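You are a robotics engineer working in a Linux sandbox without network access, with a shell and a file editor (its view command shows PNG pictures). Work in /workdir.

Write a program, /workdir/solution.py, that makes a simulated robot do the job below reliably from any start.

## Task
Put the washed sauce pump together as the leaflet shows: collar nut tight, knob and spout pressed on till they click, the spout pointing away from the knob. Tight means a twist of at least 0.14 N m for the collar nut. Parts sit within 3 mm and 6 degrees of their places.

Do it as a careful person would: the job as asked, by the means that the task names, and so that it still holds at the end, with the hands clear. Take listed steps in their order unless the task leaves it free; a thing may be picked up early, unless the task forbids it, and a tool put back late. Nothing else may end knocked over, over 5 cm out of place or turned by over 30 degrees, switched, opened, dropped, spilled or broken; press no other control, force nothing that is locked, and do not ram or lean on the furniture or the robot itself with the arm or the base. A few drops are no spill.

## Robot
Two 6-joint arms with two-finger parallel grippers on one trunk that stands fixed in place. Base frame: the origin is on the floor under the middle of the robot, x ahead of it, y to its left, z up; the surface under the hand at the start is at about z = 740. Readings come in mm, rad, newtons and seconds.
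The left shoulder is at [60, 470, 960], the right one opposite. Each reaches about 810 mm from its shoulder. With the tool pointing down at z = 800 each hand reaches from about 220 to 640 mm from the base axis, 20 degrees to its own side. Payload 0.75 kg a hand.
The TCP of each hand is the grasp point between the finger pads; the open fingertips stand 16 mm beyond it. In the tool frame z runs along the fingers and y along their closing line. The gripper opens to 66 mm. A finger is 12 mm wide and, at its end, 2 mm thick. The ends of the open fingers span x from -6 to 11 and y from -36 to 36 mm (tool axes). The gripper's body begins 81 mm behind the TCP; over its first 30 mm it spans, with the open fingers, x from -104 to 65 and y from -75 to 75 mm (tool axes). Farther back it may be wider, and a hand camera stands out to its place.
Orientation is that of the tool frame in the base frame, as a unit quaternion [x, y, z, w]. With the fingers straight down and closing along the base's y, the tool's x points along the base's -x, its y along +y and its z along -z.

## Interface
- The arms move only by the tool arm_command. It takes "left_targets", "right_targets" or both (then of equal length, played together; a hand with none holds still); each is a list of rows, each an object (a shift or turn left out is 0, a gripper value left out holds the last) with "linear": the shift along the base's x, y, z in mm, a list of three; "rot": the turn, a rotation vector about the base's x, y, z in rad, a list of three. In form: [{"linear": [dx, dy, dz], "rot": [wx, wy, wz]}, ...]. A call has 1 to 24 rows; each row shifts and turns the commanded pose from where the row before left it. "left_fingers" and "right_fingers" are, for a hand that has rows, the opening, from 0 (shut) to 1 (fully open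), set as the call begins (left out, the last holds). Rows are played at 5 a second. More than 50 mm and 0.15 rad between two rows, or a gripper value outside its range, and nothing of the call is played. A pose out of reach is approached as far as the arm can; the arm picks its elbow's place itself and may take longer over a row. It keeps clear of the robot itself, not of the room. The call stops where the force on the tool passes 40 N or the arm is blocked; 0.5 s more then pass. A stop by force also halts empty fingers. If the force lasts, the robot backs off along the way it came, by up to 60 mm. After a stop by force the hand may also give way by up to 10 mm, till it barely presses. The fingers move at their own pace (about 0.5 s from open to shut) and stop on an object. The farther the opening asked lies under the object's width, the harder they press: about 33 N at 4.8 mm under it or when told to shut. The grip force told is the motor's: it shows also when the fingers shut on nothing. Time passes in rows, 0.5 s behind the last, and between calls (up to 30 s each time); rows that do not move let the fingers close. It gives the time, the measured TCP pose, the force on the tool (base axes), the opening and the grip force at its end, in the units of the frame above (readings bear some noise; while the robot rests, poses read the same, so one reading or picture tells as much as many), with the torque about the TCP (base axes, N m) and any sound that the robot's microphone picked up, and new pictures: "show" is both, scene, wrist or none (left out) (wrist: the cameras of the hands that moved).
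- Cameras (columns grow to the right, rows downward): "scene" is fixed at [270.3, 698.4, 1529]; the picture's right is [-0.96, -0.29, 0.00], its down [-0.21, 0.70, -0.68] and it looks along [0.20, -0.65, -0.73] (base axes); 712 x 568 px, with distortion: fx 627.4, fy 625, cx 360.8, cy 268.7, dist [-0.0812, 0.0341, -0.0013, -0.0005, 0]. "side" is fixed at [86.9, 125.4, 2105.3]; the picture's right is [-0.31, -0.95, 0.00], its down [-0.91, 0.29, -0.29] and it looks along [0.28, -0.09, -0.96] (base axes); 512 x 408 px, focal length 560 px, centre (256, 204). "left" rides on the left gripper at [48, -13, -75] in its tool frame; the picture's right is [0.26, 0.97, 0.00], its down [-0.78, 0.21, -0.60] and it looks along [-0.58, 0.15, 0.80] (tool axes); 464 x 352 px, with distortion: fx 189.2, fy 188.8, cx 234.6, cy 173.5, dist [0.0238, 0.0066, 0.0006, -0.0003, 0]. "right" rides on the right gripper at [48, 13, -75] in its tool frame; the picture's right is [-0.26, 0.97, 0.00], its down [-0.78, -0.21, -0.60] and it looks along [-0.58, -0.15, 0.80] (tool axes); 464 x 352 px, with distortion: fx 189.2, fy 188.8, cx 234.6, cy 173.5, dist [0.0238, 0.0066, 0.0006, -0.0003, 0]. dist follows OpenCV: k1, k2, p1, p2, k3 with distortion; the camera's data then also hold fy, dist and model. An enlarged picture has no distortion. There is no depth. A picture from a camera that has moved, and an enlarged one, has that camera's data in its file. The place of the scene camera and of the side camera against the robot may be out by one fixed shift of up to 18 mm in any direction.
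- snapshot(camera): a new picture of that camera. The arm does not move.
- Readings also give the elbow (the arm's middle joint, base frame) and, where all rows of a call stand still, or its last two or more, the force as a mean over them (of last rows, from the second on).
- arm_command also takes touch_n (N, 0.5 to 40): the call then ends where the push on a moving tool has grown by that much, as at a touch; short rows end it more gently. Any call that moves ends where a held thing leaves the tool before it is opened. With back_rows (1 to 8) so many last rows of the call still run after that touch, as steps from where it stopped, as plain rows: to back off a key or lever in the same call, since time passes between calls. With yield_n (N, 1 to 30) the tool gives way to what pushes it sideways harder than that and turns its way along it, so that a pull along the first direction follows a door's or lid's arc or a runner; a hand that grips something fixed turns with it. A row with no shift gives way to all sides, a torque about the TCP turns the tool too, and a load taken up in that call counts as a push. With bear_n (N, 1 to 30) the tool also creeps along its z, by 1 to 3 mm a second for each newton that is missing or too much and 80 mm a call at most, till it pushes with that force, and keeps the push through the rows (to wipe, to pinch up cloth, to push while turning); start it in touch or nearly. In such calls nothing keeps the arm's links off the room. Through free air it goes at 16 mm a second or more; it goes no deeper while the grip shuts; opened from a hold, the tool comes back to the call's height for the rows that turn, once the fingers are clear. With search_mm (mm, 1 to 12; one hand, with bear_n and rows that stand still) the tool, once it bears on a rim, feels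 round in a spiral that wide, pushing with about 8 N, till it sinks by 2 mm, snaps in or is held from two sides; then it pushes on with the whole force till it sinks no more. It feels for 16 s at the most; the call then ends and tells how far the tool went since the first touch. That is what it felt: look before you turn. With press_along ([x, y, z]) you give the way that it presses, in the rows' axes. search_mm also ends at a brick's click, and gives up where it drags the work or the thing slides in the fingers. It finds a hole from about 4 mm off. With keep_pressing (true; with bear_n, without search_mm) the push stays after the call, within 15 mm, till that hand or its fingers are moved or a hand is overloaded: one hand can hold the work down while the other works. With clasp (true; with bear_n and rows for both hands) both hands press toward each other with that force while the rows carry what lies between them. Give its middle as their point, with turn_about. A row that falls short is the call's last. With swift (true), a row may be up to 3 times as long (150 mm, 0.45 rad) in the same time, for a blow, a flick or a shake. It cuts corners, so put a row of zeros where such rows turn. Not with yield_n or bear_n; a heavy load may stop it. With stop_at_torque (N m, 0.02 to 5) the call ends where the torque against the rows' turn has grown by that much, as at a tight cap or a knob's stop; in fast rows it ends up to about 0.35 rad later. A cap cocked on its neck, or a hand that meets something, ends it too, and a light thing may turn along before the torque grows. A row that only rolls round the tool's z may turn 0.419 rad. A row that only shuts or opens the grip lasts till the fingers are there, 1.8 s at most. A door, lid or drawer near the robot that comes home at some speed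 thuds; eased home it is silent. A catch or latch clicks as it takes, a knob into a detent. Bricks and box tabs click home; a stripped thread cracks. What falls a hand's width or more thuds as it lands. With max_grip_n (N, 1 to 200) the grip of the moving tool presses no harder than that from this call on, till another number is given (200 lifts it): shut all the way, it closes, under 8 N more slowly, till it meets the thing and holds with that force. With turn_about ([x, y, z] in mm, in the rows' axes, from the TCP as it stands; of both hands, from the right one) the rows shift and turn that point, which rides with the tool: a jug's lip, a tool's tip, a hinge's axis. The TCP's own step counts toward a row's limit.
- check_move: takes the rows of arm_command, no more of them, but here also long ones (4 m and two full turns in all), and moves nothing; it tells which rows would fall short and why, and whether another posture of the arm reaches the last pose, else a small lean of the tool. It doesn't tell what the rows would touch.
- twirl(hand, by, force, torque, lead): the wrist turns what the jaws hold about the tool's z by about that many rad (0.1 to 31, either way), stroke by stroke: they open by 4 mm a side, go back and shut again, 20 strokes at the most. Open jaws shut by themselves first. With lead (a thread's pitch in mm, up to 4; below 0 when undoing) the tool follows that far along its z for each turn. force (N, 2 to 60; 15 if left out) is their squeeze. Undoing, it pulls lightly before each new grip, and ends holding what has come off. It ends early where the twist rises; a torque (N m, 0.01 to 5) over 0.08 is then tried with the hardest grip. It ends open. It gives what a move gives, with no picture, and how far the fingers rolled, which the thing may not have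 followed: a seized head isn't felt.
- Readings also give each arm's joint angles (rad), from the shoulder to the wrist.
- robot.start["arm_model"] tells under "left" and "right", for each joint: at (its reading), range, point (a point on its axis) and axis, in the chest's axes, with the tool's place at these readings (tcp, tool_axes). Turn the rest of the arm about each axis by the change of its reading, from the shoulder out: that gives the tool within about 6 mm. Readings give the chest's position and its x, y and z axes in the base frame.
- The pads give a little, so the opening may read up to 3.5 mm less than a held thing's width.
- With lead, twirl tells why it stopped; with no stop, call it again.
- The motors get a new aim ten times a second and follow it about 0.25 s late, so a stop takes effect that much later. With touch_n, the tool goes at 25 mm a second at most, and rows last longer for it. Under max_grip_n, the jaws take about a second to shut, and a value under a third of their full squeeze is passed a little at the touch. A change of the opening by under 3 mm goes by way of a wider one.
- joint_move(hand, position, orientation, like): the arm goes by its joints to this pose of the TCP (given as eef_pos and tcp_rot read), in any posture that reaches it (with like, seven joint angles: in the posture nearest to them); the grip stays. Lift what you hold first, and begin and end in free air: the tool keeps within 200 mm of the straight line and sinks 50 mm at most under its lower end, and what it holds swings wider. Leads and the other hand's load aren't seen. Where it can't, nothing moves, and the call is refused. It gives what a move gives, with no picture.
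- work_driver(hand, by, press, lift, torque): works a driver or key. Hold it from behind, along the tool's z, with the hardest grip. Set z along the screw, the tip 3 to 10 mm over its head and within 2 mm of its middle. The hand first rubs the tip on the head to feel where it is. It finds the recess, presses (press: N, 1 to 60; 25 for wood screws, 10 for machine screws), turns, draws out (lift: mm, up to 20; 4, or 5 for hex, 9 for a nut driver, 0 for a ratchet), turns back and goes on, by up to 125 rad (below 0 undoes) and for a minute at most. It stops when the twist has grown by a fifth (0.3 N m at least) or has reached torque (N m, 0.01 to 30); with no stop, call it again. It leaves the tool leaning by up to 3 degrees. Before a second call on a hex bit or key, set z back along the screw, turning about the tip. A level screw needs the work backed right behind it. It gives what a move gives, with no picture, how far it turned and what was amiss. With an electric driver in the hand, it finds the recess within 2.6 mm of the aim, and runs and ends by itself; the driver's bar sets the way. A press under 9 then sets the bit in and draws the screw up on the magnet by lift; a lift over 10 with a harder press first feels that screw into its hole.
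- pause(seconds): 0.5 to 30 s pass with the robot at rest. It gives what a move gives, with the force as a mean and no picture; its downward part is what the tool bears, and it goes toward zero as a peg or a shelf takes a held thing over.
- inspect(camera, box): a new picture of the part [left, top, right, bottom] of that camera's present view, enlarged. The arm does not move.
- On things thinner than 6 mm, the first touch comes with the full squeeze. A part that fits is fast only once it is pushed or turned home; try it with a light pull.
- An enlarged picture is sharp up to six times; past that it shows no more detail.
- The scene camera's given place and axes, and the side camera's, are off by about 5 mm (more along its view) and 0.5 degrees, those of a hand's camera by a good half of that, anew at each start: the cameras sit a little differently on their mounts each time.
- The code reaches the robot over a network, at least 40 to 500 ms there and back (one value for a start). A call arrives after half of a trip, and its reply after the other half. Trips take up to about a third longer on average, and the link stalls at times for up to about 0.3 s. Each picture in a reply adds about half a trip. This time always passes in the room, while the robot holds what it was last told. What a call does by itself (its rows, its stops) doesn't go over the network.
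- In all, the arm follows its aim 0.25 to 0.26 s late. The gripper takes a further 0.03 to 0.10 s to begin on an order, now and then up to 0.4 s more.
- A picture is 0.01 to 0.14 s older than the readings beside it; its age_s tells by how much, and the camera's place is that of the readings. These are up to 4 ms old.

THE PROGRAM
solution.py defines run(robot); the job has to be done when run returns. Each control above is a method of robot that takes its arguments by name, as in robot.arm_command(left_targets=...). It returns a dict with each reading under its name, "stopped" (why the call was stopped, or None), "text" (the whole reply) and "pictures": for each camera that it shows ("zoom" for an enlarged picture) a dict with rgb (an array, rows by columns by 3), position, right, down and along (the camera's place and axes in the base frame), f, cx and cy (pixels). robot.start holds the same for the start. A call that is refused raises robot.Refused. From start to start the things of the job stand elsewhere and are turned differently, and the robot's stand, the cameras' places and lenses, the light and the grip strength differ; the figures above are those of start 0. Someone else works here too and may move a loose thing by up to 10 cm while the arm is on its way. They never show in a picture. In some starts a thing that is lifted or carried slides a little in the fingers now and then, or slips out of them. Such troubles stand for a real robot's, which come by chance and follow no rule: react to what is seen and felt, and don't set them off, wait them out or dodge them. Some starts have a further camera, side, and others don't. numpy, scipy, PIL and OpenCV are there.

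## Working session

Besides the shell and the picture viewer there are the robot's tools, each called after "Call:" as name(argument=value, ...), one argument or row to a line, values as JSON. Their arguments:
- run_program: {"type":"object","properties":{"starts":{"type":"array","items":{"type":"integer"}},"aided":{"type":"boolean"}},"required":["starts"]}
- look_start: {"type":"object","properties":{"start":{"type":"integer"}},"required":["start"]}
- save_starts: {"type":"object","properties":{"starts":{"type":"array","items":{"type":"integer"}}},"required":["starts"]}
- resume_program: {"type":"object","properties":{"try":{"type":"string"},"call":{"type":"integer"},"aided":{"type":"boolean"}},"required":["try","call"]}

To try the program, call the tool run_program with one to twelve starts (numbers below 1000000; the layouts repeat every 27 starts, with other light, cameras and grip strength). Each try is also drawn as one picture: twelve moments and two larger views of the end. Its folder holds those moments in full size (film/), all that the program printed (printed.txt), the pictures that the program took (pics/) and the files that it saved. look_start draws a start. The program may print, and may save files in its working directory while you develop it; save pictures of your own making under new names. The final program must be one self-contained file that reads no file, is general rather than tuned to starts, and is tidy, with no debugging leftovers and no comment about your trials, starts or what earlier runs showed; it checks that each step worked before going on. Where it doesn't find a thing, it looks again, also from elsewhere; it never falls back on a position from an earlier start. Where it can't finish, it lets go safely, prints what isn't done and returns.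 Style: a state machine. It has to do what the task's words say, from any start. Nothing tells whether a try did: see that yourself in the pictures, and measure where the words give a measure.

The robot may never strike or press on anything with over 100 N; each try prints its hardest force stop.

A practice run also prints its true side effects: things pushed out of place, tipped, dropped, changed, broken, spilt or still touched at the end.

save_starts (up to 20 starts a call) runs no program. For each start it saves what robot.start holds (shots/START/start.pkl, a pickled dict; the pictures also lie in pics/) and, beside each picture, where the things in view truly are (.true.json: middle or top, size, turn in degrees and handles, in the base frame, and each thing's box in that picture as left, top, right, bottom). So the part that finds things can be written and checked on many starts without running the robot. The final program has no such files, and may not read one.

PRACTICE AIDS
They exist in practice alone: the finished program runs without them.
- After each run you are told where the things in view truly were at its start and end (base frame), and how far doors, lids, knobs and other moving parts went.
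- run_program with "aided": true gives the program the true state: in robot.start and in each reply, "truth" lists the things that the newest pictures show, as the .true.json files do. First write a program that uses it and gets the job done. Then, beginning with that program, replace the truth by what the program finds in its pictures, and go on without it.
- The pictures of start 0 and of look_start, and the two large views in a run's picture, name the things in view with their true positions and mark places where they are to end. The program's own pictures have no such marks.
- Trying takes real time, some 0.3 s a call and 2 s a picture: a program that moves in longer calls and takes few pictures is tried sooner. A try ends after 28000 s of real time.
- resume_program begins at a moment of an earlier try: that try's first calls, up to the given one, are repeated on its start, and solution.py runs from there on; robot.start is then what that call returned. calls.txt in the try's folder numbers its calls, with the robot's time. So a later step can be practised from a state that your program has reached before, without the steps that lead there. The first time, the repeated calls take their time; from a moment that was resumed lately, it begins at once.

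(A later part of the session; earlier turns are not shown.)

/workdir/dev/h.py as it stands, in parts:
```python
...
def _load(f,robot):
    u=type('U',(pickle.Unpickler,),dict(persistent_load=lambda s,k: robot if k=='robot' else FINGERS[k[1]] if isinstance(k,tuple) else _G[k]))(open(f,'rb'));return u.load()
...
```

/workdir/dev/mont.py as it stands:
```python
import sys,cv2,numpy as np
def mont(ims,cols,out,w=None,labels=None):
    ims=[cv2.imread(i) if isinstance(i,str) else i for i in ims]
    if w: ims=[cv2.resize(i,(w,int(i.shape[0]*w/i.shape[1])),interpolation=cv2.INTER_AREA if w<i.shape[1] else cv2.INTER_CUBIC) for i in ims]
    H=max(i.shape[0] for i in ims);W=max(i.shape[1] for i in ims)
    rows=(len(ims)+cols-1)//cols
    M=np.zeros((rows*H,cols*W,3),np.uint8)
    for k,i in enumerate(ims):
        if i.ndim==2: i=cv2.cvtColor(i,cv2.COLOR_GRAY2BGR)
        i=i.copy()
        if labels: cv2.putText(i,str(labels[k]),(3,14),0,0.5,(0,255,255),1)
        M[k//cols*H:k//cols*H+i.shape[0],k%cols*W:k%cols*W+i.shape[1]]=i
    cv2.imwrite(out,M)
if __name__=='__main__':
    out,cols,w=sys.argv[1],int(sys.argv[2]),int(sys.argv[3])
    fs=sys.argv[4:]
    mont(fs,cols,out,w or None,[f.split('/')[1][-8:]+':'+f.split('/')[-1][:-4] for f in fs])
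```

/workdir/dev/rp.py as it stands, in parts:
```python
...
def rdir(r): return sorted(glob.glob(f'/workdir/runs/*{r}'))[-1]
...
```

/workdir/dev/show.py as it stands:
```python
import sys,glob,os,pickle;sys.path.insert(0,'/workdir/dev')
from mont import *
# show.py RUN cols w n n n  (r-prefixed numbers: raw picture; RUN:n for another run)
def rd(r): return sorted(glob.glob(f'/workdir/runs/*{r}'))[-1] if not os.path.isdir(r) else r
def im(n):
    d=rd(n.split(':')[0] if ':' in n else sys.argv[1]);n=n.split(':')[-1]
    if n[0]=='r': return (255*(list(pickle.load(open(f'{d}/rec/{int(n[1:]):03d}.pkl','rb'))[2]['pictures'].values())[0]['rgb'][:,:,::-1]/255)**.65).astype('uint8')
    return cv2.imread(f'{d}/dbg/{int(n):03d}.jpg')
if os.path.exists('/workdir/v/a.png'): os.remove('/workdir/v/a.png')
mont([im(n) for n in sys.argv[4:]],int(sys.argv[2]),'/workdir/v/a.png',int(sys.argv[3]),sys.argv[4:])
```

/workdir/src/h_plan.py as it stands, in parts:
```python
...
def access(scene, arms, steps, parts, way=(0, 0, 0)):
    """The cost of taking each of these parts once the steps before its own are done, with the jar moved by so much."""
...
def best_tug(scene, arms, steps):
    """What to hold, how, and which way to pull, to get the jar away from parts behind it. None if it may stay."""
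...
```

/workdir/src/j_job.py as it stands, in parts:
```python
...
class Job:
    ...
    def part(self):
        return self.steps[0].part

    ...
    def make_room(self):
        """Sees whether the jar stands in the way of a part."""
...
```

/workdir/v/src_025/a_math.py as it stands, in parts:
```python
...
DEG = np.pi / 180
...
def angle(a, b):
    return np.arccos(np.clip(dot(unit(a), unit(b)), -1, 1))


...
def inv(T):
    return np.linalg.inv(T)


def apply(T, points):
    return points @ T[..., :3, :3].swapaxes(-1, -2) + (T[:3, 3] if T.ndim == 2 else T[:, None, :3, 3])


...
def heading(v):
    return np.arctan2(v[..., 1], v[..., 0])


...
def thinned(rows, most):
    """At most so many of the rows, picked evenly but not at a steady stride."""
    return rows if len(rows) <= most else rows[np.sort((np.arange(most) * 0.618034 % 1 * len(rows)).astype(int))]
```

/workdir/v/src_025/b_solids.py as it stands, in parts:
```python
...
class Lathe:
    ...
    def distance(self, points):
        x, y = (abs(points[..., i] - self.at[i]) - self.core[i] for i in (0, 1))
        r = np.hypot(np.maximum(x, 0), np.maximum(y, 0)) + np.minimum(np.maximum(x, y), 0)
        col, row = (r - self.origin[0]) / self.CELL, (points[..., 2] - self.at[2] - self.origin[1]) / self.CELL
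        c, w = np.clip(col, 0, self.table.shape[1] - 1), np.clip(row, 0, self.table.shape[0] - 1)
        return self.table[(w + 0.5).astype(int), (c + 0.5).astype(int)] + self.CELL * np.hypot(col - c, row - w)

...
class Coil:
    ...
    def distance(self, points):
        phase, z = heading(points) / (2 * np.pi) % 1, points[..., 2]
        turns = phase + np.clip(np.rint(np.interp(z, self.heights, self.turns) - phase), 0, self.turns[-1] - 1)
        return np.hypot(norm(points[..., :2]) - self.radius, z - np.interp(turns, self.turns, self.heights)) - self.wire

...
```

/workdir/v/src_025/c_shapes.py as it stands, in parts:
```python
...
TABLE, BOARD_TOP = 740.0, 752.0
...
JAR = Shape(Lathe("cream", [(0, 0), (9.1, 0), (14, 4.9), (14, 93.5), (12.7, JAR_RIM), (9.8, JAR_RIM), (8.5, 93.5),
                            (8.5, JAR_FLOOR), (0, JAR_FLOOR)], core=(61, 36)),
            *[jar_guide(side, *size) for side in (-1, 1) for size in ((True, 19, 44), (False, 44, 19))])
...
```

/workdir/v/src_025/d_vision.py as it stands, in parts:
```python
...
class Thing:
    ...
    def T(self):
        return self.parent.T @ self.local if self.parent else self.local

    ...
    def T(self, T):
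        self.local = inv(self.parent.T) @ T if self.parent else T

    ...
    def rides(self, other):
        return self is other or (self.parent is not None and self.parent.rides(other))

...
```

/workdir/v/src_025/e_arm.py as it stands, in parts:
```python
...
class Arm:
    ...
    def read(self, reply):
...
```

Call:
run_program(
  starts=[29,64,42,66,68,55,57,60],
  aided=true,
)

```text
start 29: the program ran to its end; ended at 1433 s after 743 calls; force stops 0; side effects: none; picture: runs/026_start29/film.png
truly, at the start (base frame, mm): pump body middle [577.0, -174.0, 808.0], turned 25.0 degrees; jar lid middle [535.0, 307.0, 768.0], turned -74.0 degrees; valve ball middle [390.0, -42.0, 766.0], turned 90.0 degrees; valve ball middle [390.0, -95.0, 766.0], turned 90.0 degrees; pump spring middle [350.0, 54.0, 774.0], turned 142.0 degrees; pump plunger middle [309.0, -15.0, 787.0], turned 157.0 degrees; portion ring middle [472.0, -222.0, 758.0], turned -150.0 degrees; portion ring middle [425.0, -168.0, 758.0], turned -93.0 degrees; collar nut middle [310.0, 190.0, 754.0], turned -157.0 degrees; plunger knob middle [410.0, 183.0, 764.0], turned -119.0 degrees; pump spout middle [464.0, -77.0, 764.0], turned -30.0 degrees; sauce jar middle [525.0, 50.0, 799.0], turned -90.0 degrees; draining board middle [475.0, 50.0, 757.0], turned -90.0 degrees; folded teal t-shirt middle [478.0, -514.0, 769.0], turned -89.0 degrees; folded teal t-shirt middle [495.0, -509.0, 749.0], turned -91.0 degrees
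truly, at the end (base frame, mm): pump body middle [527.0, 52.0, 816.0], turned -90.0 degrees; jar lid middle [525.0, 50.0, 856.0], turned -90.0 degrees; valve ball middle [527.0, 21.0, 841.0], turned -112.0 degrees; pump spring middle [527.0, 75.0, 808.0], turned -133.0 degrees; pump plunger middle [527.0, 75.0, 878.0], turned -172.0 degrees; portion ring middle [527.0, 75.0, 884.0], turned -97.0 degrees; portion ring middle [527.0, 75.0, 896.0], turned -167.0 degrees; collar nut middle [527.0, 76.0, 864.0], turned 150.0 degrees; plunger knob middle [527.0, 75.0, 924.0], turned -78.0 degrees; pump spout middle [526.0, -11.0, 888.0], turned -90.0 degrees; red napkin middle [386.0, 506.0, 765.0], its own corners [[406.0, 493.0, 743.0], [313.0, 586.0, 743.0], [307.0, 543.0, 743.0], [382.0, 458.0, 743.0]], 24% lying open; folded teal t-shirt middle [478.0, -514.0, 769.0], turned -89.0 degrees; folded teal t-shirt middle [495.0, -509.0, 749.0], turned -91.0 degrees
The pump is put together.

start 64: the program ran to its end; ended at 878 s after 385 calls; force stops 0; side effects: none; picture: runs/026_start64/film.png
truly, at the start (base frame, mm): pump body middle [630.0, -170.0, 806.0], turned 49.0 degrees; jar lid middle [633.0, 259.0, 766.0], turned 172.0 degrees; valve ball middle [390.0, -42.0, 766.0], turned 90.0 degrees; valve ball middle [390.0, -95.0, 766.0], turned 90.0 degrees; pump spring middle [336.0, 199.0, 774.0], turned -158.0 degrees; pump plunger middle [440.0, 264.0, 799.0], turned 9.0 degrees; portion ring middle [453.0, 344.0, 758.0], turned 110.0 degrees; portion ring middle [517.0, -83.0, 758.0], turned -84.0 degrees; collar nut middle [628.0, 104.0, 762.0], turned -147.0 degrees; plunger knob middle [337.0, 340.0, 763.0], turned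 -180.0 degrees; pump spout middle [405.0, 36.0, 764.0], turned 132.0 degrees; sauce jar middle [525.0, 50.0, 799.0], turned -90.0 degrees; draining board middle [475.0, 50.0, 757.0], turned -90.0 degrees; red napkin middle [386.0, 506.0, 765.0], its own corners [[406.0, 493.0, 743.0], [313.0, 586.0, 743.0], [307.0, 543.0, 743.0], [381.0, 459.0, 743.0]], 24% lying open; blue marker peg middle [643.0, 525.0, 760.0], turned -90.0 degrees
truly, at the end (base frame, mm): pump body middle [524.0, 50.0, 816.0], turned -90.0 degrees; jar lid middle [525.0, 49.0, 856.0], turned -90.0 degrees; valve ball middle [524.0, 19.0, 841.0], turned -105.0 degrees; pump spring middle [523.0, 74.0, 808.0], turned -74.0 degrees; pump plunger middle [524.0, 73.0, 878.0], turned 119.0 degrees; portion ring middle [453.0, 344.0, 758.0], turned 110.0 degrees; portion ring middle [517.0, -83.0, 758.0], turned -84.0 degrees; collar nut middle [628.0, 104.0, 761.0], turned -147.0 degrees; plunger knob middle [337.0, 340.0, 763.0], turned -180.0 degrees; pump spout middle [405.0, 36.0, 764.0], turned 132.0 degrees; sauce jar middle [525.0, 50.0, 799.0], turned -90.0 degrees; draining board middle [475.0, 50.0, 757.0], turned -90.0 degrees; red napkin middle [386.0, 506.0, 765.0], its own corners [[406.0, 493.0, 743.0], [313.0, 586.0, 743.0], [307.0, 543.0, 743.0], [381.0, 459.0, 743.0]], 24% lying open; folded teal t-shirt middle [478.0, -514.0, 769.0], turned -89.0 degrees; folded teal t-shirt middle [495.0, -509.0, 749.0], turned -91.0 degrees
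TROUBLES collar nut

start 42: the program ran to its end; ended at 1293 s after 693 calls; force stops 0; side effects: none; picture: runs/026_start42/film.png
truly, at the start (base frame, mm): pump body middle [691.0, -225.0, 759.0], turned 114.0 degrees; jar lid middle [535.0, 55.0, 768.0], turned -90.0 degrees; valve ball middle [390.0, -242.0, 766.0], turned 90.0 degrees; valve ball middle [390.0, -295.0, 766.0], turned 90.0 degrees; pump spring middle [370.0, -207.0, 774.0], turned 136.0 degrees; pump plunger middle [628.0, 77.0, 787.0], turned 61.0 degrees; portion ring middle [364.0, -77.0, 758.0], turned 76.0 degrees; portion ring middle [595.0, -394.0, 758.0], turned 57.0 degrees; collar nut middle [316.0, 100.0, 760.0], turned -161.0 degrees; plunger knob middle [446.0, 175.0, 754.0], turned -4.0 degrees; pump spout middle [378.0, -411.0, 764.0], turned 86.0 degrees; sauce jar middle [525.0, -150.0, 799.0], turned -90.0 degrees; draining board middle [475.0, -150.0, 757.0], turned -90.0 degrees; folded teal t-shirt middle [478.0, -714.0, 769.0], turned -89.0 degrees; folded teal t-shirt middle [495.0, -709.0, 749.0], turned -91.0 degrees; red napkin middle [386.0, 306.0, 765.0], its own corners [[406.0, 293.0, 743.0], [313.0, 386.0, 743.0], [307.0, 343.0, 743.0], [382.0, 258.0, 743.0]], 24% lying open
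truly, at the end (base frame, mm): pump body middle [525.0, -150.0, 816.0], turned -91.0 degrees; jar lid middle [525.0, -151.0, 856.0], turned -91.0 degrees; pump spring middle [524.0, -126.0, 808.0], turned -109.0 degrees; pump plunger middle [525.0, -126.0, 878.0], turned -13.0 degrees; portion ring middle [525.0, -126.0, 884.0], turned -161.0 degrees; portion ring middle [525.0, -126.0, 896.0], turned 59.0 degrees; collar nut middle [525.0, -126.0, 864.0], turned 144.0 degrees; plunger knob middle [525.0, -126.0, 924.0], turned -25.0 degrees; pump spout middle [524.0, -213.0, 888.0], turned -92.0 degrees; red napkin middle [386.0, 306.0, 765.0], its own corners [[406.0, 293.0, 743.0], [313.0, 386.0, 743.0], [307.0, 343.0, 743.0], [382.0, 258.0, 743.0]], 24% lying open
The pump is put together.

start 66: the program ran to its end; ended at 1060 s after 409 calls; force stops 0; side effects: none; picture: runs/026_start66/film.png
truly, at the start (base frame, mm): pump body middle [590.0, -204.0, 808.0], turned 140.0 degrees; jar lid middle [703.0, 270.0, 768.0], turned -124.0 degrees; valve ball middle [490.0, -42.0, 766.0], turned 90.0 degrees; valve ball middle [490.0, -95.0, 766.0], turned 90.0 degrees; pump spring middle [393.0, 117.0, 762.0], turned 115.0 degrees; pump plunger middle [364.0, -38.0, 747.0], turned 84.0 degrees; portion ring middle [452.0, -127.0, 758.0], turned 94.0 degrees; portion ring middle [527.0, -87.0, 758.0], turned -72.0 degrees; collar nut middle [532.0, 216.0, 766.0], turned -21.0 degrees; plunger knob middle [454.0, 253.0, 763.0], turned -111.0 degrees; pump spout middle [435.0, -191.0, 760.0], turned -48.0 degrees; draining board middle [575.0, 50.0, 757.0], turned -90.0 degrees; sauce jar middle [625.0, 50.0, 799.0], turned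 -90.0 degrees; red napkin middle [486.0, 506.0, 765.0], its own corners [[506.0, 493.0, 743.0], [413.0, 586.0, 743.0], [407.0, 543.0, 743.0], [482.0, 458.0, 743.0]], 24% lying open
truly, at the end (base frame, mm): pump body middle [624.0, 52.0, 816.0], turned -90.0 degrees; jar lid middle [654.0, 59.0, 867.0], turned -96.0 degrees; valve ball middle [490.0, -42.0, 766.0], turned 90.0 degrees; valve ball middle [490.0, -95.0, 766.0], turned 90.0 degrees; pump spring middle [393.0, 117.0, 762.0], turned 115.0 degrees; pump plunger middle [364.0, -38.0, 747.0], turned 84.0 degrees; portion ring middle [452.0, -127.0, 758.0], turned 94.0 degrees; portion ring middle [527.0, -87.0, 758.0], turned -72.0 degrees; collar nut middle [532.0, 216.0, 766.0], turned -21.0 degrees; plunger knob middle [454.0, 253.0, 763.0], turned -111.0 degrees; pump spout middle [435.0, -191.0, 760.0], turned -48.0 degrees; folded teal t-shirt middle [578.0, -514.0, 769.0], turned -89.0 degrees; folded teal t-shirt middle [595.0, -509.0, 749.0], turned -91.0 degrees; draining board middle [575.0, 50.0, 757.0], turned -90.0 degrees; sauce jar middle [625.0, 50.0, 799.0], turned -90.0 degrees; red napkin middle [486.0, 506.0, 765.0], its own corners [[506.0, 493.0, 743.0], [413.0, 586.0, 743.0], [407.0, 543.0, 743.0], [482.0, 458.0, 743.0]], 24% lying open
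TROUBLES lid

start 68: the program ran to its end; ended at 1528 s after 778 calls; force stops 0; side effects: none; picture: runs/026_start68/film.png
truly, at the start (base frame, mm): pump body middle [381.0, 105.0, 808.0], turned 81.0 degrees; jar lid middle [561.0, 275.0, 768.0], turned 57.0 degrees; valve ball middle [390.0, -42.0, 766.0], turned 90.0 degrees; valve ball middle [390.0, -95.0, 766.0], turned 90.0 degrees; pump spring middle [308.0, -46.0, 751.0], turned 90.0 degrees; pump plunger middle [613.0, 135.0, 799.0], turned -115.0 degrees; portion ring middle [610.0, 60.0, 758.0], turned 122.0 degrees; portion ring middle [303.0, 124.0, 746.0], turned 164.0 degrees; collar nut middle [308.0, 223.0, 754.0], turned 60.0 degrees; plunger knob middle [355.0, 375.0, 754.0], turned 149.0 degrees; pump spout middle [449.0, -253.0, 762.0], turned 58.0 degrees; sauce jar middle [525.0, 50.0, 799.0], turned -90.0 degrees; draining board middle [475.0, 50.0, 757.0], turned -90.0 degrees; red napkin middle [386.0, 506.0, 765.0], its own corners [[406.0, 493.0, 743.0], [313.0, 586.0, 743.0], [307.0, 543.0, 743.0], [381.0, 459.0, 743.0]], 24% lying open; blue marker peg middle [643.0, 525.0, 760.0], turned -90.0 degrees
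truly, at the end (base frame, mm): pump body middle [520.0, -24.0, 816.0], turned -88.0 degrees; jar lid middle [520.0, -24.0, 856.0], turned -87.0 degrees; pump spring middle [518.0, 1.0, 808.0], turned -61.0 degrees; pump plunger middle [519.0, 0.0, 878.0], turned -133.0 degrees; portion ring middle [519.0, 0.0, 896.0], turned -151.0 degrees; portion ring middle [519.0, 0.0, 884.0], turned -66.0 degrees; collar nut middle [519.0, 0.0, 864.0], turned 167.0 degrees; plunger knob middle [518.0, 0.0, 936.0], turned 128.0 degrees; pump spout middle [449.0, -253.0, 762.0], turned 59.0 degrees; sauce jar middle [520.0, -24.0, 799.0], turned -88.0 degrees; draining board middle [475.0, 50.0, 757.0], turned -90.0 degrees; red napkin middle [386.0, 506.0, 765.0], its own corners [[406.0, 493.0, 743.0], [313.0, 586.0, 743.0], [307.0, 543.0, 743.0], [381.0, 459.0, 743.0]], 24% lying open; blue marker peg middle [643.0, 525.0, 760.0], turned -90.0 degrees; leaflet middle [881.0, -4.0, 873.0], turned -85.0 degrees; caddy divider middle [674.0, 565.0, 779.0], turned -90.0 degrees; parts holder middle [657.0, 565.0, 754.0], turned -90.0 degrees
TROUBLES knob

start 55: the program ran to its end; ended at 1416 s after 712 calls; force stops 0; side effects: none; picture: runs/026_start55/film.png
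truly, at the start (base frame, mm): pump body middle [542.0, -192.0, 808.0], turned -141.0 degrees; jar lid middle [545.0, 357.0, 768.0], turned 103.0 degrees; valve ball middle [390.0, -42.0, 766.0], turned 90.0 degrees; valve ball middle [390.0, -95.0, 766.0], turned 90.0 degrees; pump spring middle [449.0, 199.0, 774.0], turned 18.0 degrees; pump plunger middle [630.0, 189.0, 787.0], turned -180.0 degrees; portion ring middle [324.0, 112.0, 746.0], turned -40.0 degrees; portion ring middle [310.0, 4.0, 746.0], turned 135.0 degrees; collar nut middle [515.0, 189.0, 766.0], turned 80.0 degrees; plunger knob middle [410.0, 342.0, 763.0], turned 158.0 degrees; pump spout middle [353.0, -197.0, 764.0], turned 149.0 degrees; sauce jar middle [525.0, 50.0, 799.0], turned -90.0 degrees; draining board middle [475.0, 50.0, 757.0], turned -90.0 degrees; red napkin middle [386.0, 506.0, 765.0], its own corners [[406.0, 493.0, 743.0], [313.0, 586.0, 743.0], [307.0, 543.0, 743.0], [382.0, 458.0, 743.0]], 24% lying open; leaflet middle [800.0, 73.0, 873.0], turned -77.0 degrees
truly, at the end (base frame, mm): pump body middle [525.0, 52.0, 816.0], turned -91.0 degrees; jar lid middle [525.0, 51.0, 856.0], turned -91.0 degrees; valve ball middle [524.0, 21.0, 841.0], turned 178.0 degrees; pump spring middle [526.0, 77.0, 808.0], turned 117.0 degrees; pump plunger middle [526.0, 76.0, 878.0], turned 163.0 degrees; portion ring middle [526.0, 76.0, 896.0], turned -90.0 degrees; portion ring middle [526.0, 76.0, 884.0], turned 172.0 degrees; collar nut middle [526.0, 76.0, 864.0], turned 79.0 degrees; plunger knob middle [526.0, 76.0, 924.0], turned 107.0 degrees; pump spout middle [524.0, -11.0, 888.0], turned -91.0 degrees; red napkin middle [386.0, 506.0, 765.0], its own corners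 [[406.0, 493.0, 743.0], [313.0, 586.0, 743.0], [307.0, 543.0, 743.0], [382.0, 458.0, 743.0]], 24% lying open; folded teal t-shirt middle [478.0, -514.0, 769.0], turned -89.0 degrees; folded teal t-shirt middle [495.0, -509.0, 749.0], turned -91.0 degrees
The pump is put together.

start 57: the program ran to its end; ended at 1183 s after 662 calls; force stops 0; side effects: none; picture: runs/026_start57/film.png
truly, at the start (base frame, mm): pump body middle [571.0, -272.0, 808.0], turned -166.0 degrees; jar lid middle [591.0, 155.0, 768.0], turned -96.0 degrees; valve ball middle [440.0, -192.0, 766.0], turned 90.0 degrees; valve ball middle [440.0, -245.0, 766.0], turned 90.0 degrees; pump spring middle [367.0, -17.0, 762.0], turned 34.0 degrees; pump plunger middle [447.0, -154.0, 799.0], turned 39.0 degrees; portion ring middle [495.0, 170.0, 758.0], turned -26.0 degrees; portion ring middle [479.0, 104.0, 758.0], turned 136.0 degrees; collar nut middle [390.0, 76.0, 766.0], turned -103.0 degrees; plunger knob middle [402.0, 200.0, 763.0], turned -18.0 degrees; pump spout middle [543.0, -396.0, 764.0], turned -166.0 degrees; sauce jar middle [575.0, -100.0, 799.0], turned -90.0 degrees; draining board middle [525.0, -100.0, 757.0], turned -90.0 degrees; red napkin middle [436.0, 356.0, 765.0], its own corners [[456.0, 343.0, 743.0], [363.0, 436.0, 743.0], [357.0, 393.0, 743.0], [432.0, 308.0, 743.0]], 24% lying open
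truly, at the end (base frame, mm): pump body middle [575.0, -98.0, 816.0], turned -91.0 degrees; jar lid middle [576.0, -100.0, 856.0], turned -91.0 degrees; pump spring middle [576.0, -75.0, 808.0], turned 109.0 degrees; pump plunger middle [576.0, -75.0, 878.0], turned 60.0 degrees; portion ring middle [576.0, -74.0, 896.0], turned 38.0 degrees; portion ring middle [576.0, -74.0, 884.0], turned 87.0 degrees; collar nut middle [576.0, -75.0, 864.0], turned -156.0 degrees; plunger knob middle [576.0, -75.0, 924.0], turned -91.0 degrees; pump spout middle [574.0, -161.0, 888.0], turned -92.0 degrees; red napkin middle [436.0, 356.0, 765.0], its own corners [[456.0, 343.0, 743.0], [363.0, 436.0, 743.0], [357.0, 393.0, 743.0], [432.0, 308.0, 743.0]], 24% lying open
The pump is put together.

start 60: the program ran to its end; ended at 1223 s after 628 calls; force stops 0; side effects: none; picture: runs/026_start60/film.png
truly, at the start (base frame, mm): pump body middle [561.0, -184.0, 808.0], turned -63.0 degrees; jar lid middle [572.0, 195.0, 768.0], turned 150.0 degrees; valve ball middle [390.0, -92.0, 766.0], turned 90.0 degrees; valve ball middle [390.0, -145.0, 766.0], turned 90.0 degrees; pump spring middle [388.0, 332.0, 764.0], turned -180.0 degrees; pump plunger middle [606.0, 22.0, 799.0], turned -121.0 degrees; portion ring middle [313.0, 240.0, 746.0], turned -5.0 degrees; portion ring middle [346.0, -122.0, 758.0], turned 17.0 degrees; collar nut middle [370.0, 6.0, 766.0], turned -120.0 degrees; plunger knob middle [299.0, 68.0, 751.0], turned 110.0 degrees; pump spout middle [330.0, -225.0, 762.0], turned -1.0 degrees; sauce jar middle [525.0, 0.0, 799.0], turned -90.0 degrees; draining board middle [475.0, 0.0, 757.0], turned -90.0 degrees;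 red napkin middle [386.0, 456.0, 765.0], its own corners [[406.0, 443.0, 743.0], [313.0, 536.0, 743.0], [307.0, 493.0, 743.0], [382.0, 408.0, 743.0]], 24% lying open
truly, at the end (base frame, mm): pump body middle [480.0, 2.0, 816.0], turned -88.0 degrees; jar lid middle [479.0, 1.0, 856.0], turned -87.0 degrees; pump spring middle [480.0, 25.0, 808.0], turned 17.0 degrees; pump plunger middle [479.0, 26.0, 878.0], turned -45.0 degrees; portion ring middle [479.0, 25.0, 896.0], turned 114.0 degrees; portion ring middle [479.0, 25.0, 884.0], turned 78.0 degrees; collar nut middle [479.0, 26.0, 864.0], turned 158.0 degrees; plunger knob middle [479.0, 26.0, 924.0], turned -101.0 degrees; pump spout middle [483.0, -61.0, 888.0], turned -87.0 degrees; red napkin middle [386.0, 456.0, 765.0], its own corners [[406.0, 443.0, 743.0], [313.0, 536.0, 743.0], [307.0, 493.0, 743.0], [382.0, 408.0, 743.0]], 24% lying open; folded teal t-shirt middle [478.0, -564.0, 769.0], turned -89.0 degrees
The pump is put together.
```

```bash
cd /workdir; cp -r src v/src_026; W=150 dev/tb 026 'CAMERAS|TUG|RELAY|INJ|ASKEW'
```

```text
== 026_start29 738 FINISH  right t=1412 real=2665 cpu=428 mem=296
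 0 CAMERAS scene right left
 35 RELAY [397. 88. 752.]
460 INJECTED DROP ring [523. -98. 889.] 0.00
460 TROUBLE the held thing left the tool
   460 true [527 75 808] t0 y-135 [509 -92 758] t0 y-136 [425 -168 758] t0 y-93 mine [523. -98. 889.]
573 INJECTED DROP knob [423. 174. 802.] 0.00
573 TROUBLE the held thing left the tool
   573 true [410 180 763] t0 y-120 mine [423. 174. 802.]
640 RELAY [536. 12. 872.]
644 INJECTED DROP spout [498. 13. 1003.] 0.00
644 TROUBLE the held thing left the tool
   644 true [407 100 764] t103 y24 mine [498. 13. 1003.]
677 RELAY [537. 14. 871.]
738 ASKEW 0.69
== 026_start42 687 FINISH  right t=1271 real=2402 cpu=370 mem=361
 0 CAMERAS scene right left side
 43 RELAY [515. -330. 752.]
 46 INJECTED DROP pump body [523. -329. 837.] 0.00
 46 TROUBLE the held thing left the tool
    46 true [495 -293 771] t89 y-139 mine [523. -329. 837.]
 89 RELAY [515. -330. 752.]
147 INJECTED DROP lid [565. -57. 955.] 0.00
147 TROUBLE the held thing left the tool
   147 true [565 -32 820] t46 y-72 mine [565. -57. 955.]
353 INJECTED DROP collar nut [534. -125. 943.] 0.00
353 TROUBLE the held thing left the tool
   353 true [524 -126 872] t0 y145 mine [534. -125. 943.]
561 INJECTED DROP knob [494. -76. 1016.] 0.00
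561 TROUBLE the held thing left the tool
   561 true [382 -81 763] t0 y-109 mine [494. -76. 1016.]
624 RELAY [533. -180. 870.]
627 INJECTED DROP spout [501. -178. 961.] 0.00
627 TROUBLE the held thing left the tool
   627 true [253 -59 750] t94 y-133 mine [501. -178. 961.]
687 ASKEW 0.04
== 026_start55 706 FINISH  right t=1394 real=2599 cpu=393 mem=330
 0 CAMERAS scene right left side
295 TROUBLE the collar nut doesn't sit in its place
   295 true [525 75 872] t0 y70 mine [539. 73. 870.]
576 INJECTED DROP knob [539. 77. 946.] 0.00
576 TROUBLE the held thing left the tool
   576 true [526 77 925] t0 y79 mine [539. 77. 946.]
580 TROUBLE the knob doesn't sit in its place
   580 true [526 77 925] t0 y79 mine [539. 75. 922.]
647 RELAY [538. 19. 871.]
706 ASKEW 1.08
== 026_start57 656 FINISH  right t=1161 real=2319 cpu=318 mem=324
 0 CAMERAS scene right left side
 79 RELAY [432. -49. 752.]
255 INJECTED DROP plunger [443. -147. 818.] 5.90
255 TROUBLE the held thing left the tool
   255 true [451 -153 799] t2 y38 mine [443. -147. 818.]
590 RELAY [573. -122. 872.]
656 ASKEW 0.51
== 026_start60 622 FINISH  right t=1200 real=2280 cpu=366 mem=295
 0 CAMERAS scene right left
 26 TUG pump body right t=52
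 41 TUG [-45. -0.1 0.] [5.3 -4.9 -2.2]
117 RELAY [474. 224. 752.]
622 ASKEW 0.25
== 026_start64 385 PLAN collar nut right t=875 real=1653 cpu=363 mem=364
 0 CAMERAS scene right left side
 42 RELAY [387. 143. 752.]
255 TROUBLE neither hand can get at the collar nut
   255 true [628 104 761] t23 y-147 mine None
289 TROUBLE neither hand can get at the collar nut
   289 true [628 104 761] t23 y-147 mine None
321 TROUBLE neither hand can get at the collar nut
   321 true [628 104 761] t23 y-147 mine None
353 TROUBLE neither hand can get at the collar nut
   353 true [628 104 761] t23 y-147 mine None
385 TROUBLE neither hand can get at the collar nut
   385 true [628 104 761] t23 y-147 mine None
== 026_start66 409 PLAN lid right t=1058 real=3612 cpu=2094 mem=486
 0 CAMERAS scene right left side
 26 RELAY [479. -2. 752.]
110 INJECTED DROP lid [609. 67. 1058.] 0.00
110 TROUBLE the held thing left the tool
   110 true [648 54 870] t64 y-91 mine [609. 67. 1058.]
162 TROUBLE neither hand can get at the lid
   162 true [653 54 871] t73 y-95 mine None
250 TROUBLE the lid is nowhere to be seen
   250 true [654 56 869] t76 y-96 mine None
340 TROUBLE the lid is nowhere to be seen
   340 true [656 57 866] t82 y-100 mine None
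409 TROUBLE neither hand can get at the lid
   409 true [654 59 867] t82 y-96 mine None
== 026_start68 776 CHECK knob right t=1527 real=3026 cpu=397 mem=403
 0 CAMERAS scene right left side
 36 TUG pump body right t=58
 48 TUG [0.2 -75. -0.] [4.9 5.6 -3.3]
 95 RELAY [392. 86. 752.]
158 RELAY [392. 101. 752.]
163 INJECTED DROP lid [393. 99. 788.] 0.00
163 TROUBLE the held thing left the tool
   163 true [386 94 768] t0 y-45 mine [393. 99. 788.]
314 INJECTED DROP spring [527. 11. 911.] 0.00
314 TROUBLE the held thing left the tool
   314 true [518 2 808] t0 y-61 mine [527. 11. 911.]
637 RELAY [528. -49. 870.]
649 INJECTED DROP knob [530. -46. 899.] 34.10
706 TROUBLE the knob doesn't go in
   706 true [521 -2 936] t174 y114 mine [527. 2. 931.]
731 TROUBLE the knob doesn't go in
   731 true [518 1 937] t174 y172 mine [526. 6. 933.]
751 TROUBLE the knob doesn't go in
   751 true [519 2 936] t173 y174 mine [527. 6. 933.]
774 TROUBLE the knob doesn't go in
   774 true [519 1 936] t179 y128 mine [528. 6. 933.]
778 TROUBLE the knob doesn't sit in its place
   778 true [518 0 936] t180 y128 mine None
```

```bash
cd /workdir && dev/lg 026_start55 286 300 settle; echo; dev/lg 026_start68 612 706 'settle|stir|PUT|pick' | cut -c1-130
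```

```text
289 gauge 80 78 86 68 [-0.6 -0.1 0.1] [0.2 0.1 1.1] miss [0.5 0.1 0.2][-0.3 -0.2 -0.9]
290 stir [-1. 0.2 0.4] F [6.5 -6.7 -1.4]
291 lower 0.06 F [0.8 -0.7 3.5]
292 grip 60.90 0.00 [-0.8 0.4 -0.4] F [-3.7 2.6 -0.2]
293 CHECK collar nut left t=574
294 track jar 0.82 [1.5 -1.5 -1.][-0.8 -0.5 -0.1]
295 track eye 0.81 [0.5 -3.1 -1.2][0.5 0.1 0.5]
295 track collar nut 0.87 [1.4 1.9 -3.2][0.1 -0.1 2.4]
295 TROUBLE the collar nut doesn't sit in its place
295 true [525 75 872] t0 y70 mine [539. 73. 870.]
295 TRUE [525, 50, 799.0] -90.00 | body [0 2] z760 t0 y-91 | lid [0 1] z840 t0 y-90 | ball [0 25] z778 t13 y63 | ball [0 -30] z830 t72 y-179 | spring [1 26] z786 t0 y118 | plunger [0 25] z831 t0 y163 
295 RECOVER collar nut left t=574
296 SURVEY collar nut left t=579

612 gauge 92 84 90 85 [0.7 2.2 -1.7] [0.2 0. -0.8] miss [-0.6 -2.2 3.7][-0.1 0.4 1.7]
616 gauge 89 83 90 86 [-0.5 -0.7 1.] [0.1 0.1 -0.4] miss [0.2 0.4 -0.9][-0.2 -0.2 1.2]
618 lower 0.40 F [1. -1.9 3.5]
619 grip 38.00 0.10 [0.2 0.3 -0.1] F [0.7 -2. 2.5]
620 CHECK ring left t=1170
621 track jar 0.81 [-0.4 0.4 0.9][0.3 0.2 0.2]
622 track eye 0.84 [6.2 -1.8 -0.8][-0.1 -0.9 1.5]
622 track ring 0.91 [0.3 -0.1 0.][0.1 1. -3.]
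622 TRUE [520, -24, 799.0] -88.00 | body [0 1] z760 t0 y-90 | lid [0 1] z840 t0 y-88 | ball [0 25] z778 t104 y1 | spring [-1 26] z
622 NEXT_STEP ring left t=1170
622 MAKE_ROOM knob left t=1170
622 PLAN knob left t=1170
622 true [355 376 754] t15 y149 mine [361. 381. 754.]
622 APPROACH knob left t=1170
626 orient 0.84 [1.5 -4.7 2.8][0.8 0.5 1.] at [365. 346. 823.] pitch 38
627 loose knob 0.26 -1 [2.3 -8.3 11.3][-0.1 2.1 -37.7]
627 loose knob 0.57 5 [-1.4 8.8 -7.5][-14.6 -1.6 0.1]
627 PLAN knob left t=1186
627 true [355 376 754] t15 y149 mine [363. 379. 759.]
627 APPROACH knob left t=1186
630 orient 0.71 [-0. -2.1 2.3][1.3 0.3 -0.3] at [361. 345. 816.] pitch -40
631 loose knob 0.65 12 [-0.4 0.5 0.1][7.6 -0.7 -2.4]
631 loose knob 0.82 10 [0.1 0.9 -1.6][6.4 -0.4 -0.8]
631 TAKE knob left t=1195
633 track knob 0.69 [0.3 -0.6 -0.9][0. 0.2 0.1]
635 grip 35.00 33.20 [-0.4 0.8 -1.1] F [0.1 -0.1 2.2]
637 track knob 0.73 [0.1 0.5 0.5][-3.7 1. -0.6]
637 CARRY knob left t=1204
637 RELAY [528. -49. 870.]
640 orient 0.69 [-0.2 1.5 0.4][-0.2 0.1 -0.] at [527. -43. 915.] pitch -49
640 track knob 0.70 [-0.2 0.6 -1.8][-4.1 0.4 1.9]
642 orient 0.71 [-0.5 0.5 0.1][0.2 -0. 0.] at [476. -238. 907.] pitch 38
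642 track jar 0.73 [2.5 2. 1.][-0.5 -0.7 0.1]
643 track eye 0.82 [-0.7 1.5 1.][-0.2 -0.2 -0.4]
645 gauge 69 54 81 86 [-0.8 1. 0.7] [6.3 -0.9 0.1] miss [1.5 3.9 -21.6][-2.5 -0.6 -3.9]
649 INJECTED DROP knob [530. -46. 899.] 34.10
655 gauge 66 57 79 89 [0.6 3.1 -10.3] [-3.1 2.3 -2.] miss [-2.5 -3. 5.9][3.3 -2.3 1.1]
662 gauge 66 72 74 89 [-0.1 1.5 0.2] [-0.5 0. -0.8] miss [0.3 -2.2 4.7][0.4 -0.3 0.8]
667 gauge 66 67 76 87 [0. -0.5 -0.] [0.3 0.2 -0.4] miss [-0.5 0.5 3.1][-0.7 -0.4 0.6]
668 lower 2.39 F [15.7 -12. -0.7]
669 grip 51.00 0.00 [0.3 1. -1.3] F [14.4 -12.9 -3.]
670 PLAN knob left t=1280
670 true [522 -57 883] t0 y-23 mine [528. -51. 880.]
670 APPROACH knob left t=1280
676 orient 0.60 [-4.1 -2.2 -4.5][-0.7 -1.2 0.7] at [527. -105. 896.] pitch -88
676 track jar 0.72 [-1.1 0.1 0.][0.3 -0.1 0.6]
676 TAKE knob right t=1297
678 track jar 0.74 [0. -0.9 1.3][0. 0.1 -0.1]
681 grip 34.90 33.40 [0.3 0.7 -0.7] F [-2.6 -1.1 2.2]
683 track knob 0.62 [0. 0.2 1.6][-7.2 -1.9 -0.8]
683 track knob 0.66 [0. -0. 0.1][-0.5 -0. -0.3]
683 track knob 0.64 [-0.1 0.1 -0.3][2. 0.1 -2.]
683 CARRY knob right t=1311
686 orient 0.75 [-1.6 -2.7 -2.1][0.3 -0.9 0.1] at [513. 7. 963.] pitch 85
686 track knob 0.81 [-0.3 -0.3 -0.1][-1.4 -3.1 1.]
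689 orient 0.72 [0.5 -2.1 2.][0.4 0.2 0.2] at [540. 200. 961.] pitch 37
689 track jar 0.89 [0.4 1.6 3.5][0.6 0.5 -0.7]
690 track eye 0.91 [2.1 -0.2 0.6][-0.1 0. -0.2]
692 gauge 75 47 84 92 [1.9 -0.2 3.8] [-0.2 4.9 -2.4] miss [5.9 -5.3 -16.9][1.1 1.1 0.6]
695 gauge 73 70 92 91 [0.8 -1.8 0.] [-0.2 -0.4 -0.8] miss [-1.4 1.3 0.9][0.6 0.2 0.8]
698 gauge 75 66 89 93 [0.4 -0.3 0.4] [1.4 2.3 0.3] miss [-0.4 -0.4 1.5][-0.9 -2.2 -0.7]
701 gauge 73 70 88 90 [-0.3 -0.2 -0.6] [-1.5 -1.6 -0.5] miss [-0.4 -0.1 0.3][1.2 1.6 1.]
706 lower 10.16 F [-0.1 -2.9 4.3]
706 TROUBLE the knob doesn't go in
706 true [521 -2 936] t174 y114 mine [527. 2. 931.]
706 RECOVER knob right t=1371
```

```bash
cd /workdir && cat > v/t1.py <<'E'
exec(open('/workdir/dev/ov.py').read())
d=rdir('026_start64')
fs=sorted(glob.glob(d+'/ck/*make_room.pkl'));print([os.path.basename(f)[:3] for f in fs])
for f in fs[0],fs[6]:
    J=_load(f,SPY);S=J.scene;n=S.nut
    print(J.part.name,n.middle,angle(n.T[:3,2],Z)/DEG,n.T[:3,2],S.jar.T[:3,3],{p.name:round(c,1) for p,c in access(S,J.arms,J.steps,[p for p in S.parts[1:] if not p.seated]).items()})
    for way in [(-15,0,0),(-30,0,0),(-45,0,0),(-60,0,0),(0,-30,0),(0,-60,0),(0,-90,0),(0,-120,0)]:
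        walls=apply(S.jar.T,thinned(JAR.skin[JAR.skin[:,2]<40],900));walls[:,2]=np.maximum(walls[:,2],BOARD_TOP+8)
        print(way,{p.name:round(float(c),1) for p,c in access(S,J.arms,J.steps,[n,S.body,*S.rings],way).items()},min((round(float(t.distance(walls+way).min()),1),t.name) for t in S.parts[1:] if not t.rides(S.jar)))
E
python3 v/t1.py; python3 dev/show.py 026_start64 1 1200 15
```

```text
['033', '098', '131', '164', '192', '230', '255', '289', '321', '353', '385']
pump body [629.6 105.9 760.7] 23.502664140319137 [0.4 0.  0.9] [526.9  52.8 750.6] {'pump body': np.float64(0.2), 'lid': np.float64(0.1), 'ball': np.float64(0.2), 'spring': np.float64(0.0), 'plunger': np.float64(0.0), 'collar nut': np.float64(60.0), 'ring': np.float64(0.6), 'knob': np.float64(0.2), 'spout': np.float64(0.2)}
(-15, 0, 0) {'pump body': 0.2, 'collar nut': 60.0, 'ring': 0.6} (14.4, 'spout')
(-30, 0, 0) {'pump body': 0.2, 'collar nut': 60.0, 'ring': 0.6} (-0.1, 'spout')
(-45, 0, 0) {'pump body': 0.2, 'collar nut': 60.0, 'ring': 0.6} (-4.1, 'spout')
(-60, 0, 0) {'pump body': 0.2, 'collar nut': 59.9, 'ring': 0.6} (-7.1, 'spout')
(0, -30, 0) {'pump body': 0.2, 'collar nut': 60.0, 'ring': 0.6} (17.3, 'ring')
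(0, -60, 0) {'pump body': 0.2, 'collar nut': 60.0, 'ring': 0.6} (-2.5, 'ring')
(0, -90, 0) {'pump body': 0.2, 'collar nut': 59.9, 'ring': 0.6} (-2.8, 'ring')
(0, -120, 0) {'pump body': 0.2, 'collar nut': 59.0, 'ring': 0.6} (-2.8, 'ring')
collar nut [629.6 105.9 760.7] 23.502664140319137 [0.4 0.  0.9] [527.2  52.3 751.1] {'collar nut': np.float64(60.0), 'ring': np.float64(0.6), 'knob': np.float64(0.2), 'spout': np.float64(0.2)}
(-15, 0, 0) {'collar nut': 60.0, 'ring': 0.6} (14.8, 'spout')
(-30, 0, 0) {'collar nut': 60.0, 'ring': 0.6} (0.0, 'spout')
(-45, 0, 0) {'collar nut': 60.0, 'ring': 0.6} (-4.5, 'spout')
(-60, 0, 0) {'collar nut': 59.9, 'ring': 0.6} (-7.2, 'spout')
(0, -30, 0) {'collar nut': 60.0, 'ring': 0.6} (16.3, 'ring')
(0, -60, 0) {'collar nut': 60.0, 'ring': 0.6} (-2.8, 'ring')
(0, -90, 0) {'collar nut': 59.9, 'ring': 0.6} (-2.5, 'ring')
(0, -120, 0) {'collar nut': 59.0, 'ring': 0.6} (-2.5, 'ring')
```

View /workdir/v/a.png

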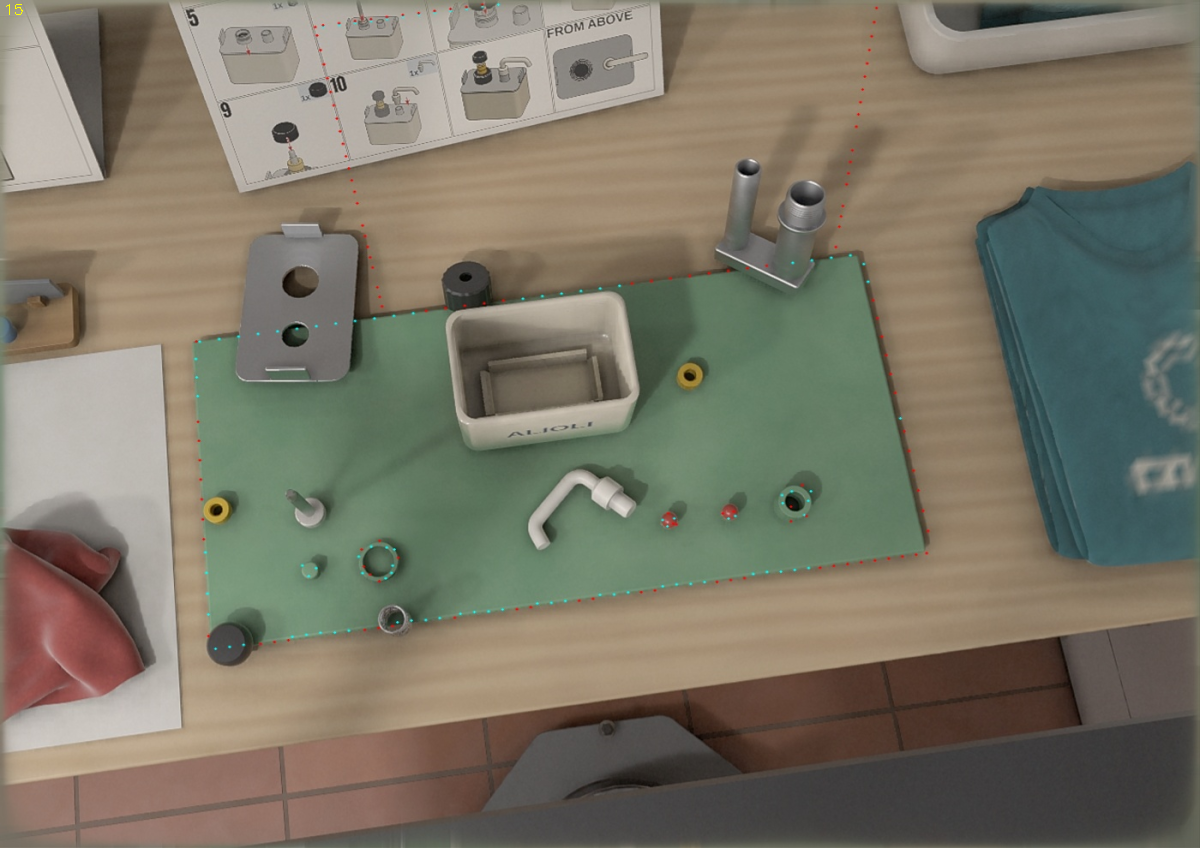

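```bash
cd /workdir && cat > v/t1.py <<'E'
exec(open('/workdir/dev/ov.py').read())
d=rdir('026_start64')
fs=sorted(glob.glob(d+'/ck/*make_room.pkl'))
J=_load(fs[0],SPY);S=J.scene;n=S.nut;print(S.leaflet.T[:3,3]);S.leaflet.local=None
for way in [(0,0,0),(-15,0,0),(-30,0,0),(0,-30,0),(0,-45,0),(0,-90,0),(0,60,0),(0,120,0)]:
    print(way,{p.name:round(float(c),1) for p,c in access(S,J.arms,J.steps,[n,S.body,*S.rings],way).items()})
t=best_tug(S,J.arms,J.steps);print(t and t[2])
for d in sorted(glob.glob('/workdir/runs/02[2356]_start*')):
    f=sorted(glob.glob(d+'/ck/*make_room.pkl'))
    if f:
        S=_load(f[0],SPY).scene
        if S.leaflet.local is None: print(d[-11:],None,end=' | ');continue
        L=inv(S.board.T)@S.leaflet.T;print(d[-11:],L[:2,3].round(),'%.0f'%(heading(L[:,0])/DEG),end=' | ')
E
python3 v/t1.py; python3 dev/show.py 026_start68 3 600 r627 627 r631 631 633 637
```

```text
[616.2 -23.8 740.7]
(0, 0, 0) {'pump body': 0.2, 'collar nut': 28.7, 'ring': 0.6}
(-15, 0, 0) {'pump body': 0.2, 'collar nut': 27.7, 'ring': 0.6}
(-30, 0, 0) {'pump body': 0.2, 'collar nut': 1.5, 'ring': 0.6}
(0, -30, 0) {'pump body': 0.2, 'collar nut': 0.8, 'ring': 0.6}
(0, -45, 0) {'pump body': 0.2, 'collar nut': 0.7, 'ring': 0.6}
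(0, -90, 0) {'pump body': 0.2, 'collar nut': 0.3, 'ring': 0.6}
(0, 60, 0) {'pump body': 0.2, 'collar nut': 60.0, 'ring': 0.6}
(0, 120, 0) {'pump body': 0.2, 'collar nut': 60.0, 'ring': 0.6}
[ -0.2 -30.   -0. ]
022_start27 [286.  -9.] 10 | 022_start28 [230.   0.] 13 | 022_start30 [270. 121.] -16 | 022_start34 [280.   6.] 15 | 022_start41 [310. -62.] 5 | 022_start43 [248.  30.] 10 | 022_start45 [ 262. -135.] 17 | 022_start46 [290.   9.] -18 | 023_start31 [261. -91.] -6 | 023_start33 [297. 100.] -9 | 023_start35 [267.  27.] 2 | 023_start36 [216. -96.] 7 | 023_start37 [311.  49.] 6 | 023_start38 [278. 112.] -1 | 023_start39 [324. -23.] -2 | 023_start40 [ 273. -101.] 9 | 025_start29 [232.  87.] -12 | 025_start42 [ 289. -122.] -14 | 025_start44 [220. 110.] -6 | 025_start59 [270. -32.] 4 | 025_start64 [140. -73.] -0 | 025_start66 [325. -22.] -2 | 025_start68 [312. -63.] 4 | 025_start70 [247.  28.] 10 | 026_start29 [232.  87.] -12 | 026_start42 [ 288. -122.] -14 | 026_start55 [233.   3.] 14 | 026_start57 [270. 120.] -16 | 026_start60 [292. 100.] -8 | 026_start64 [140. -75.] 0 | 026_start66 [325. -22.] -2 | 026_start68 [312. -63.] 4 | 
```

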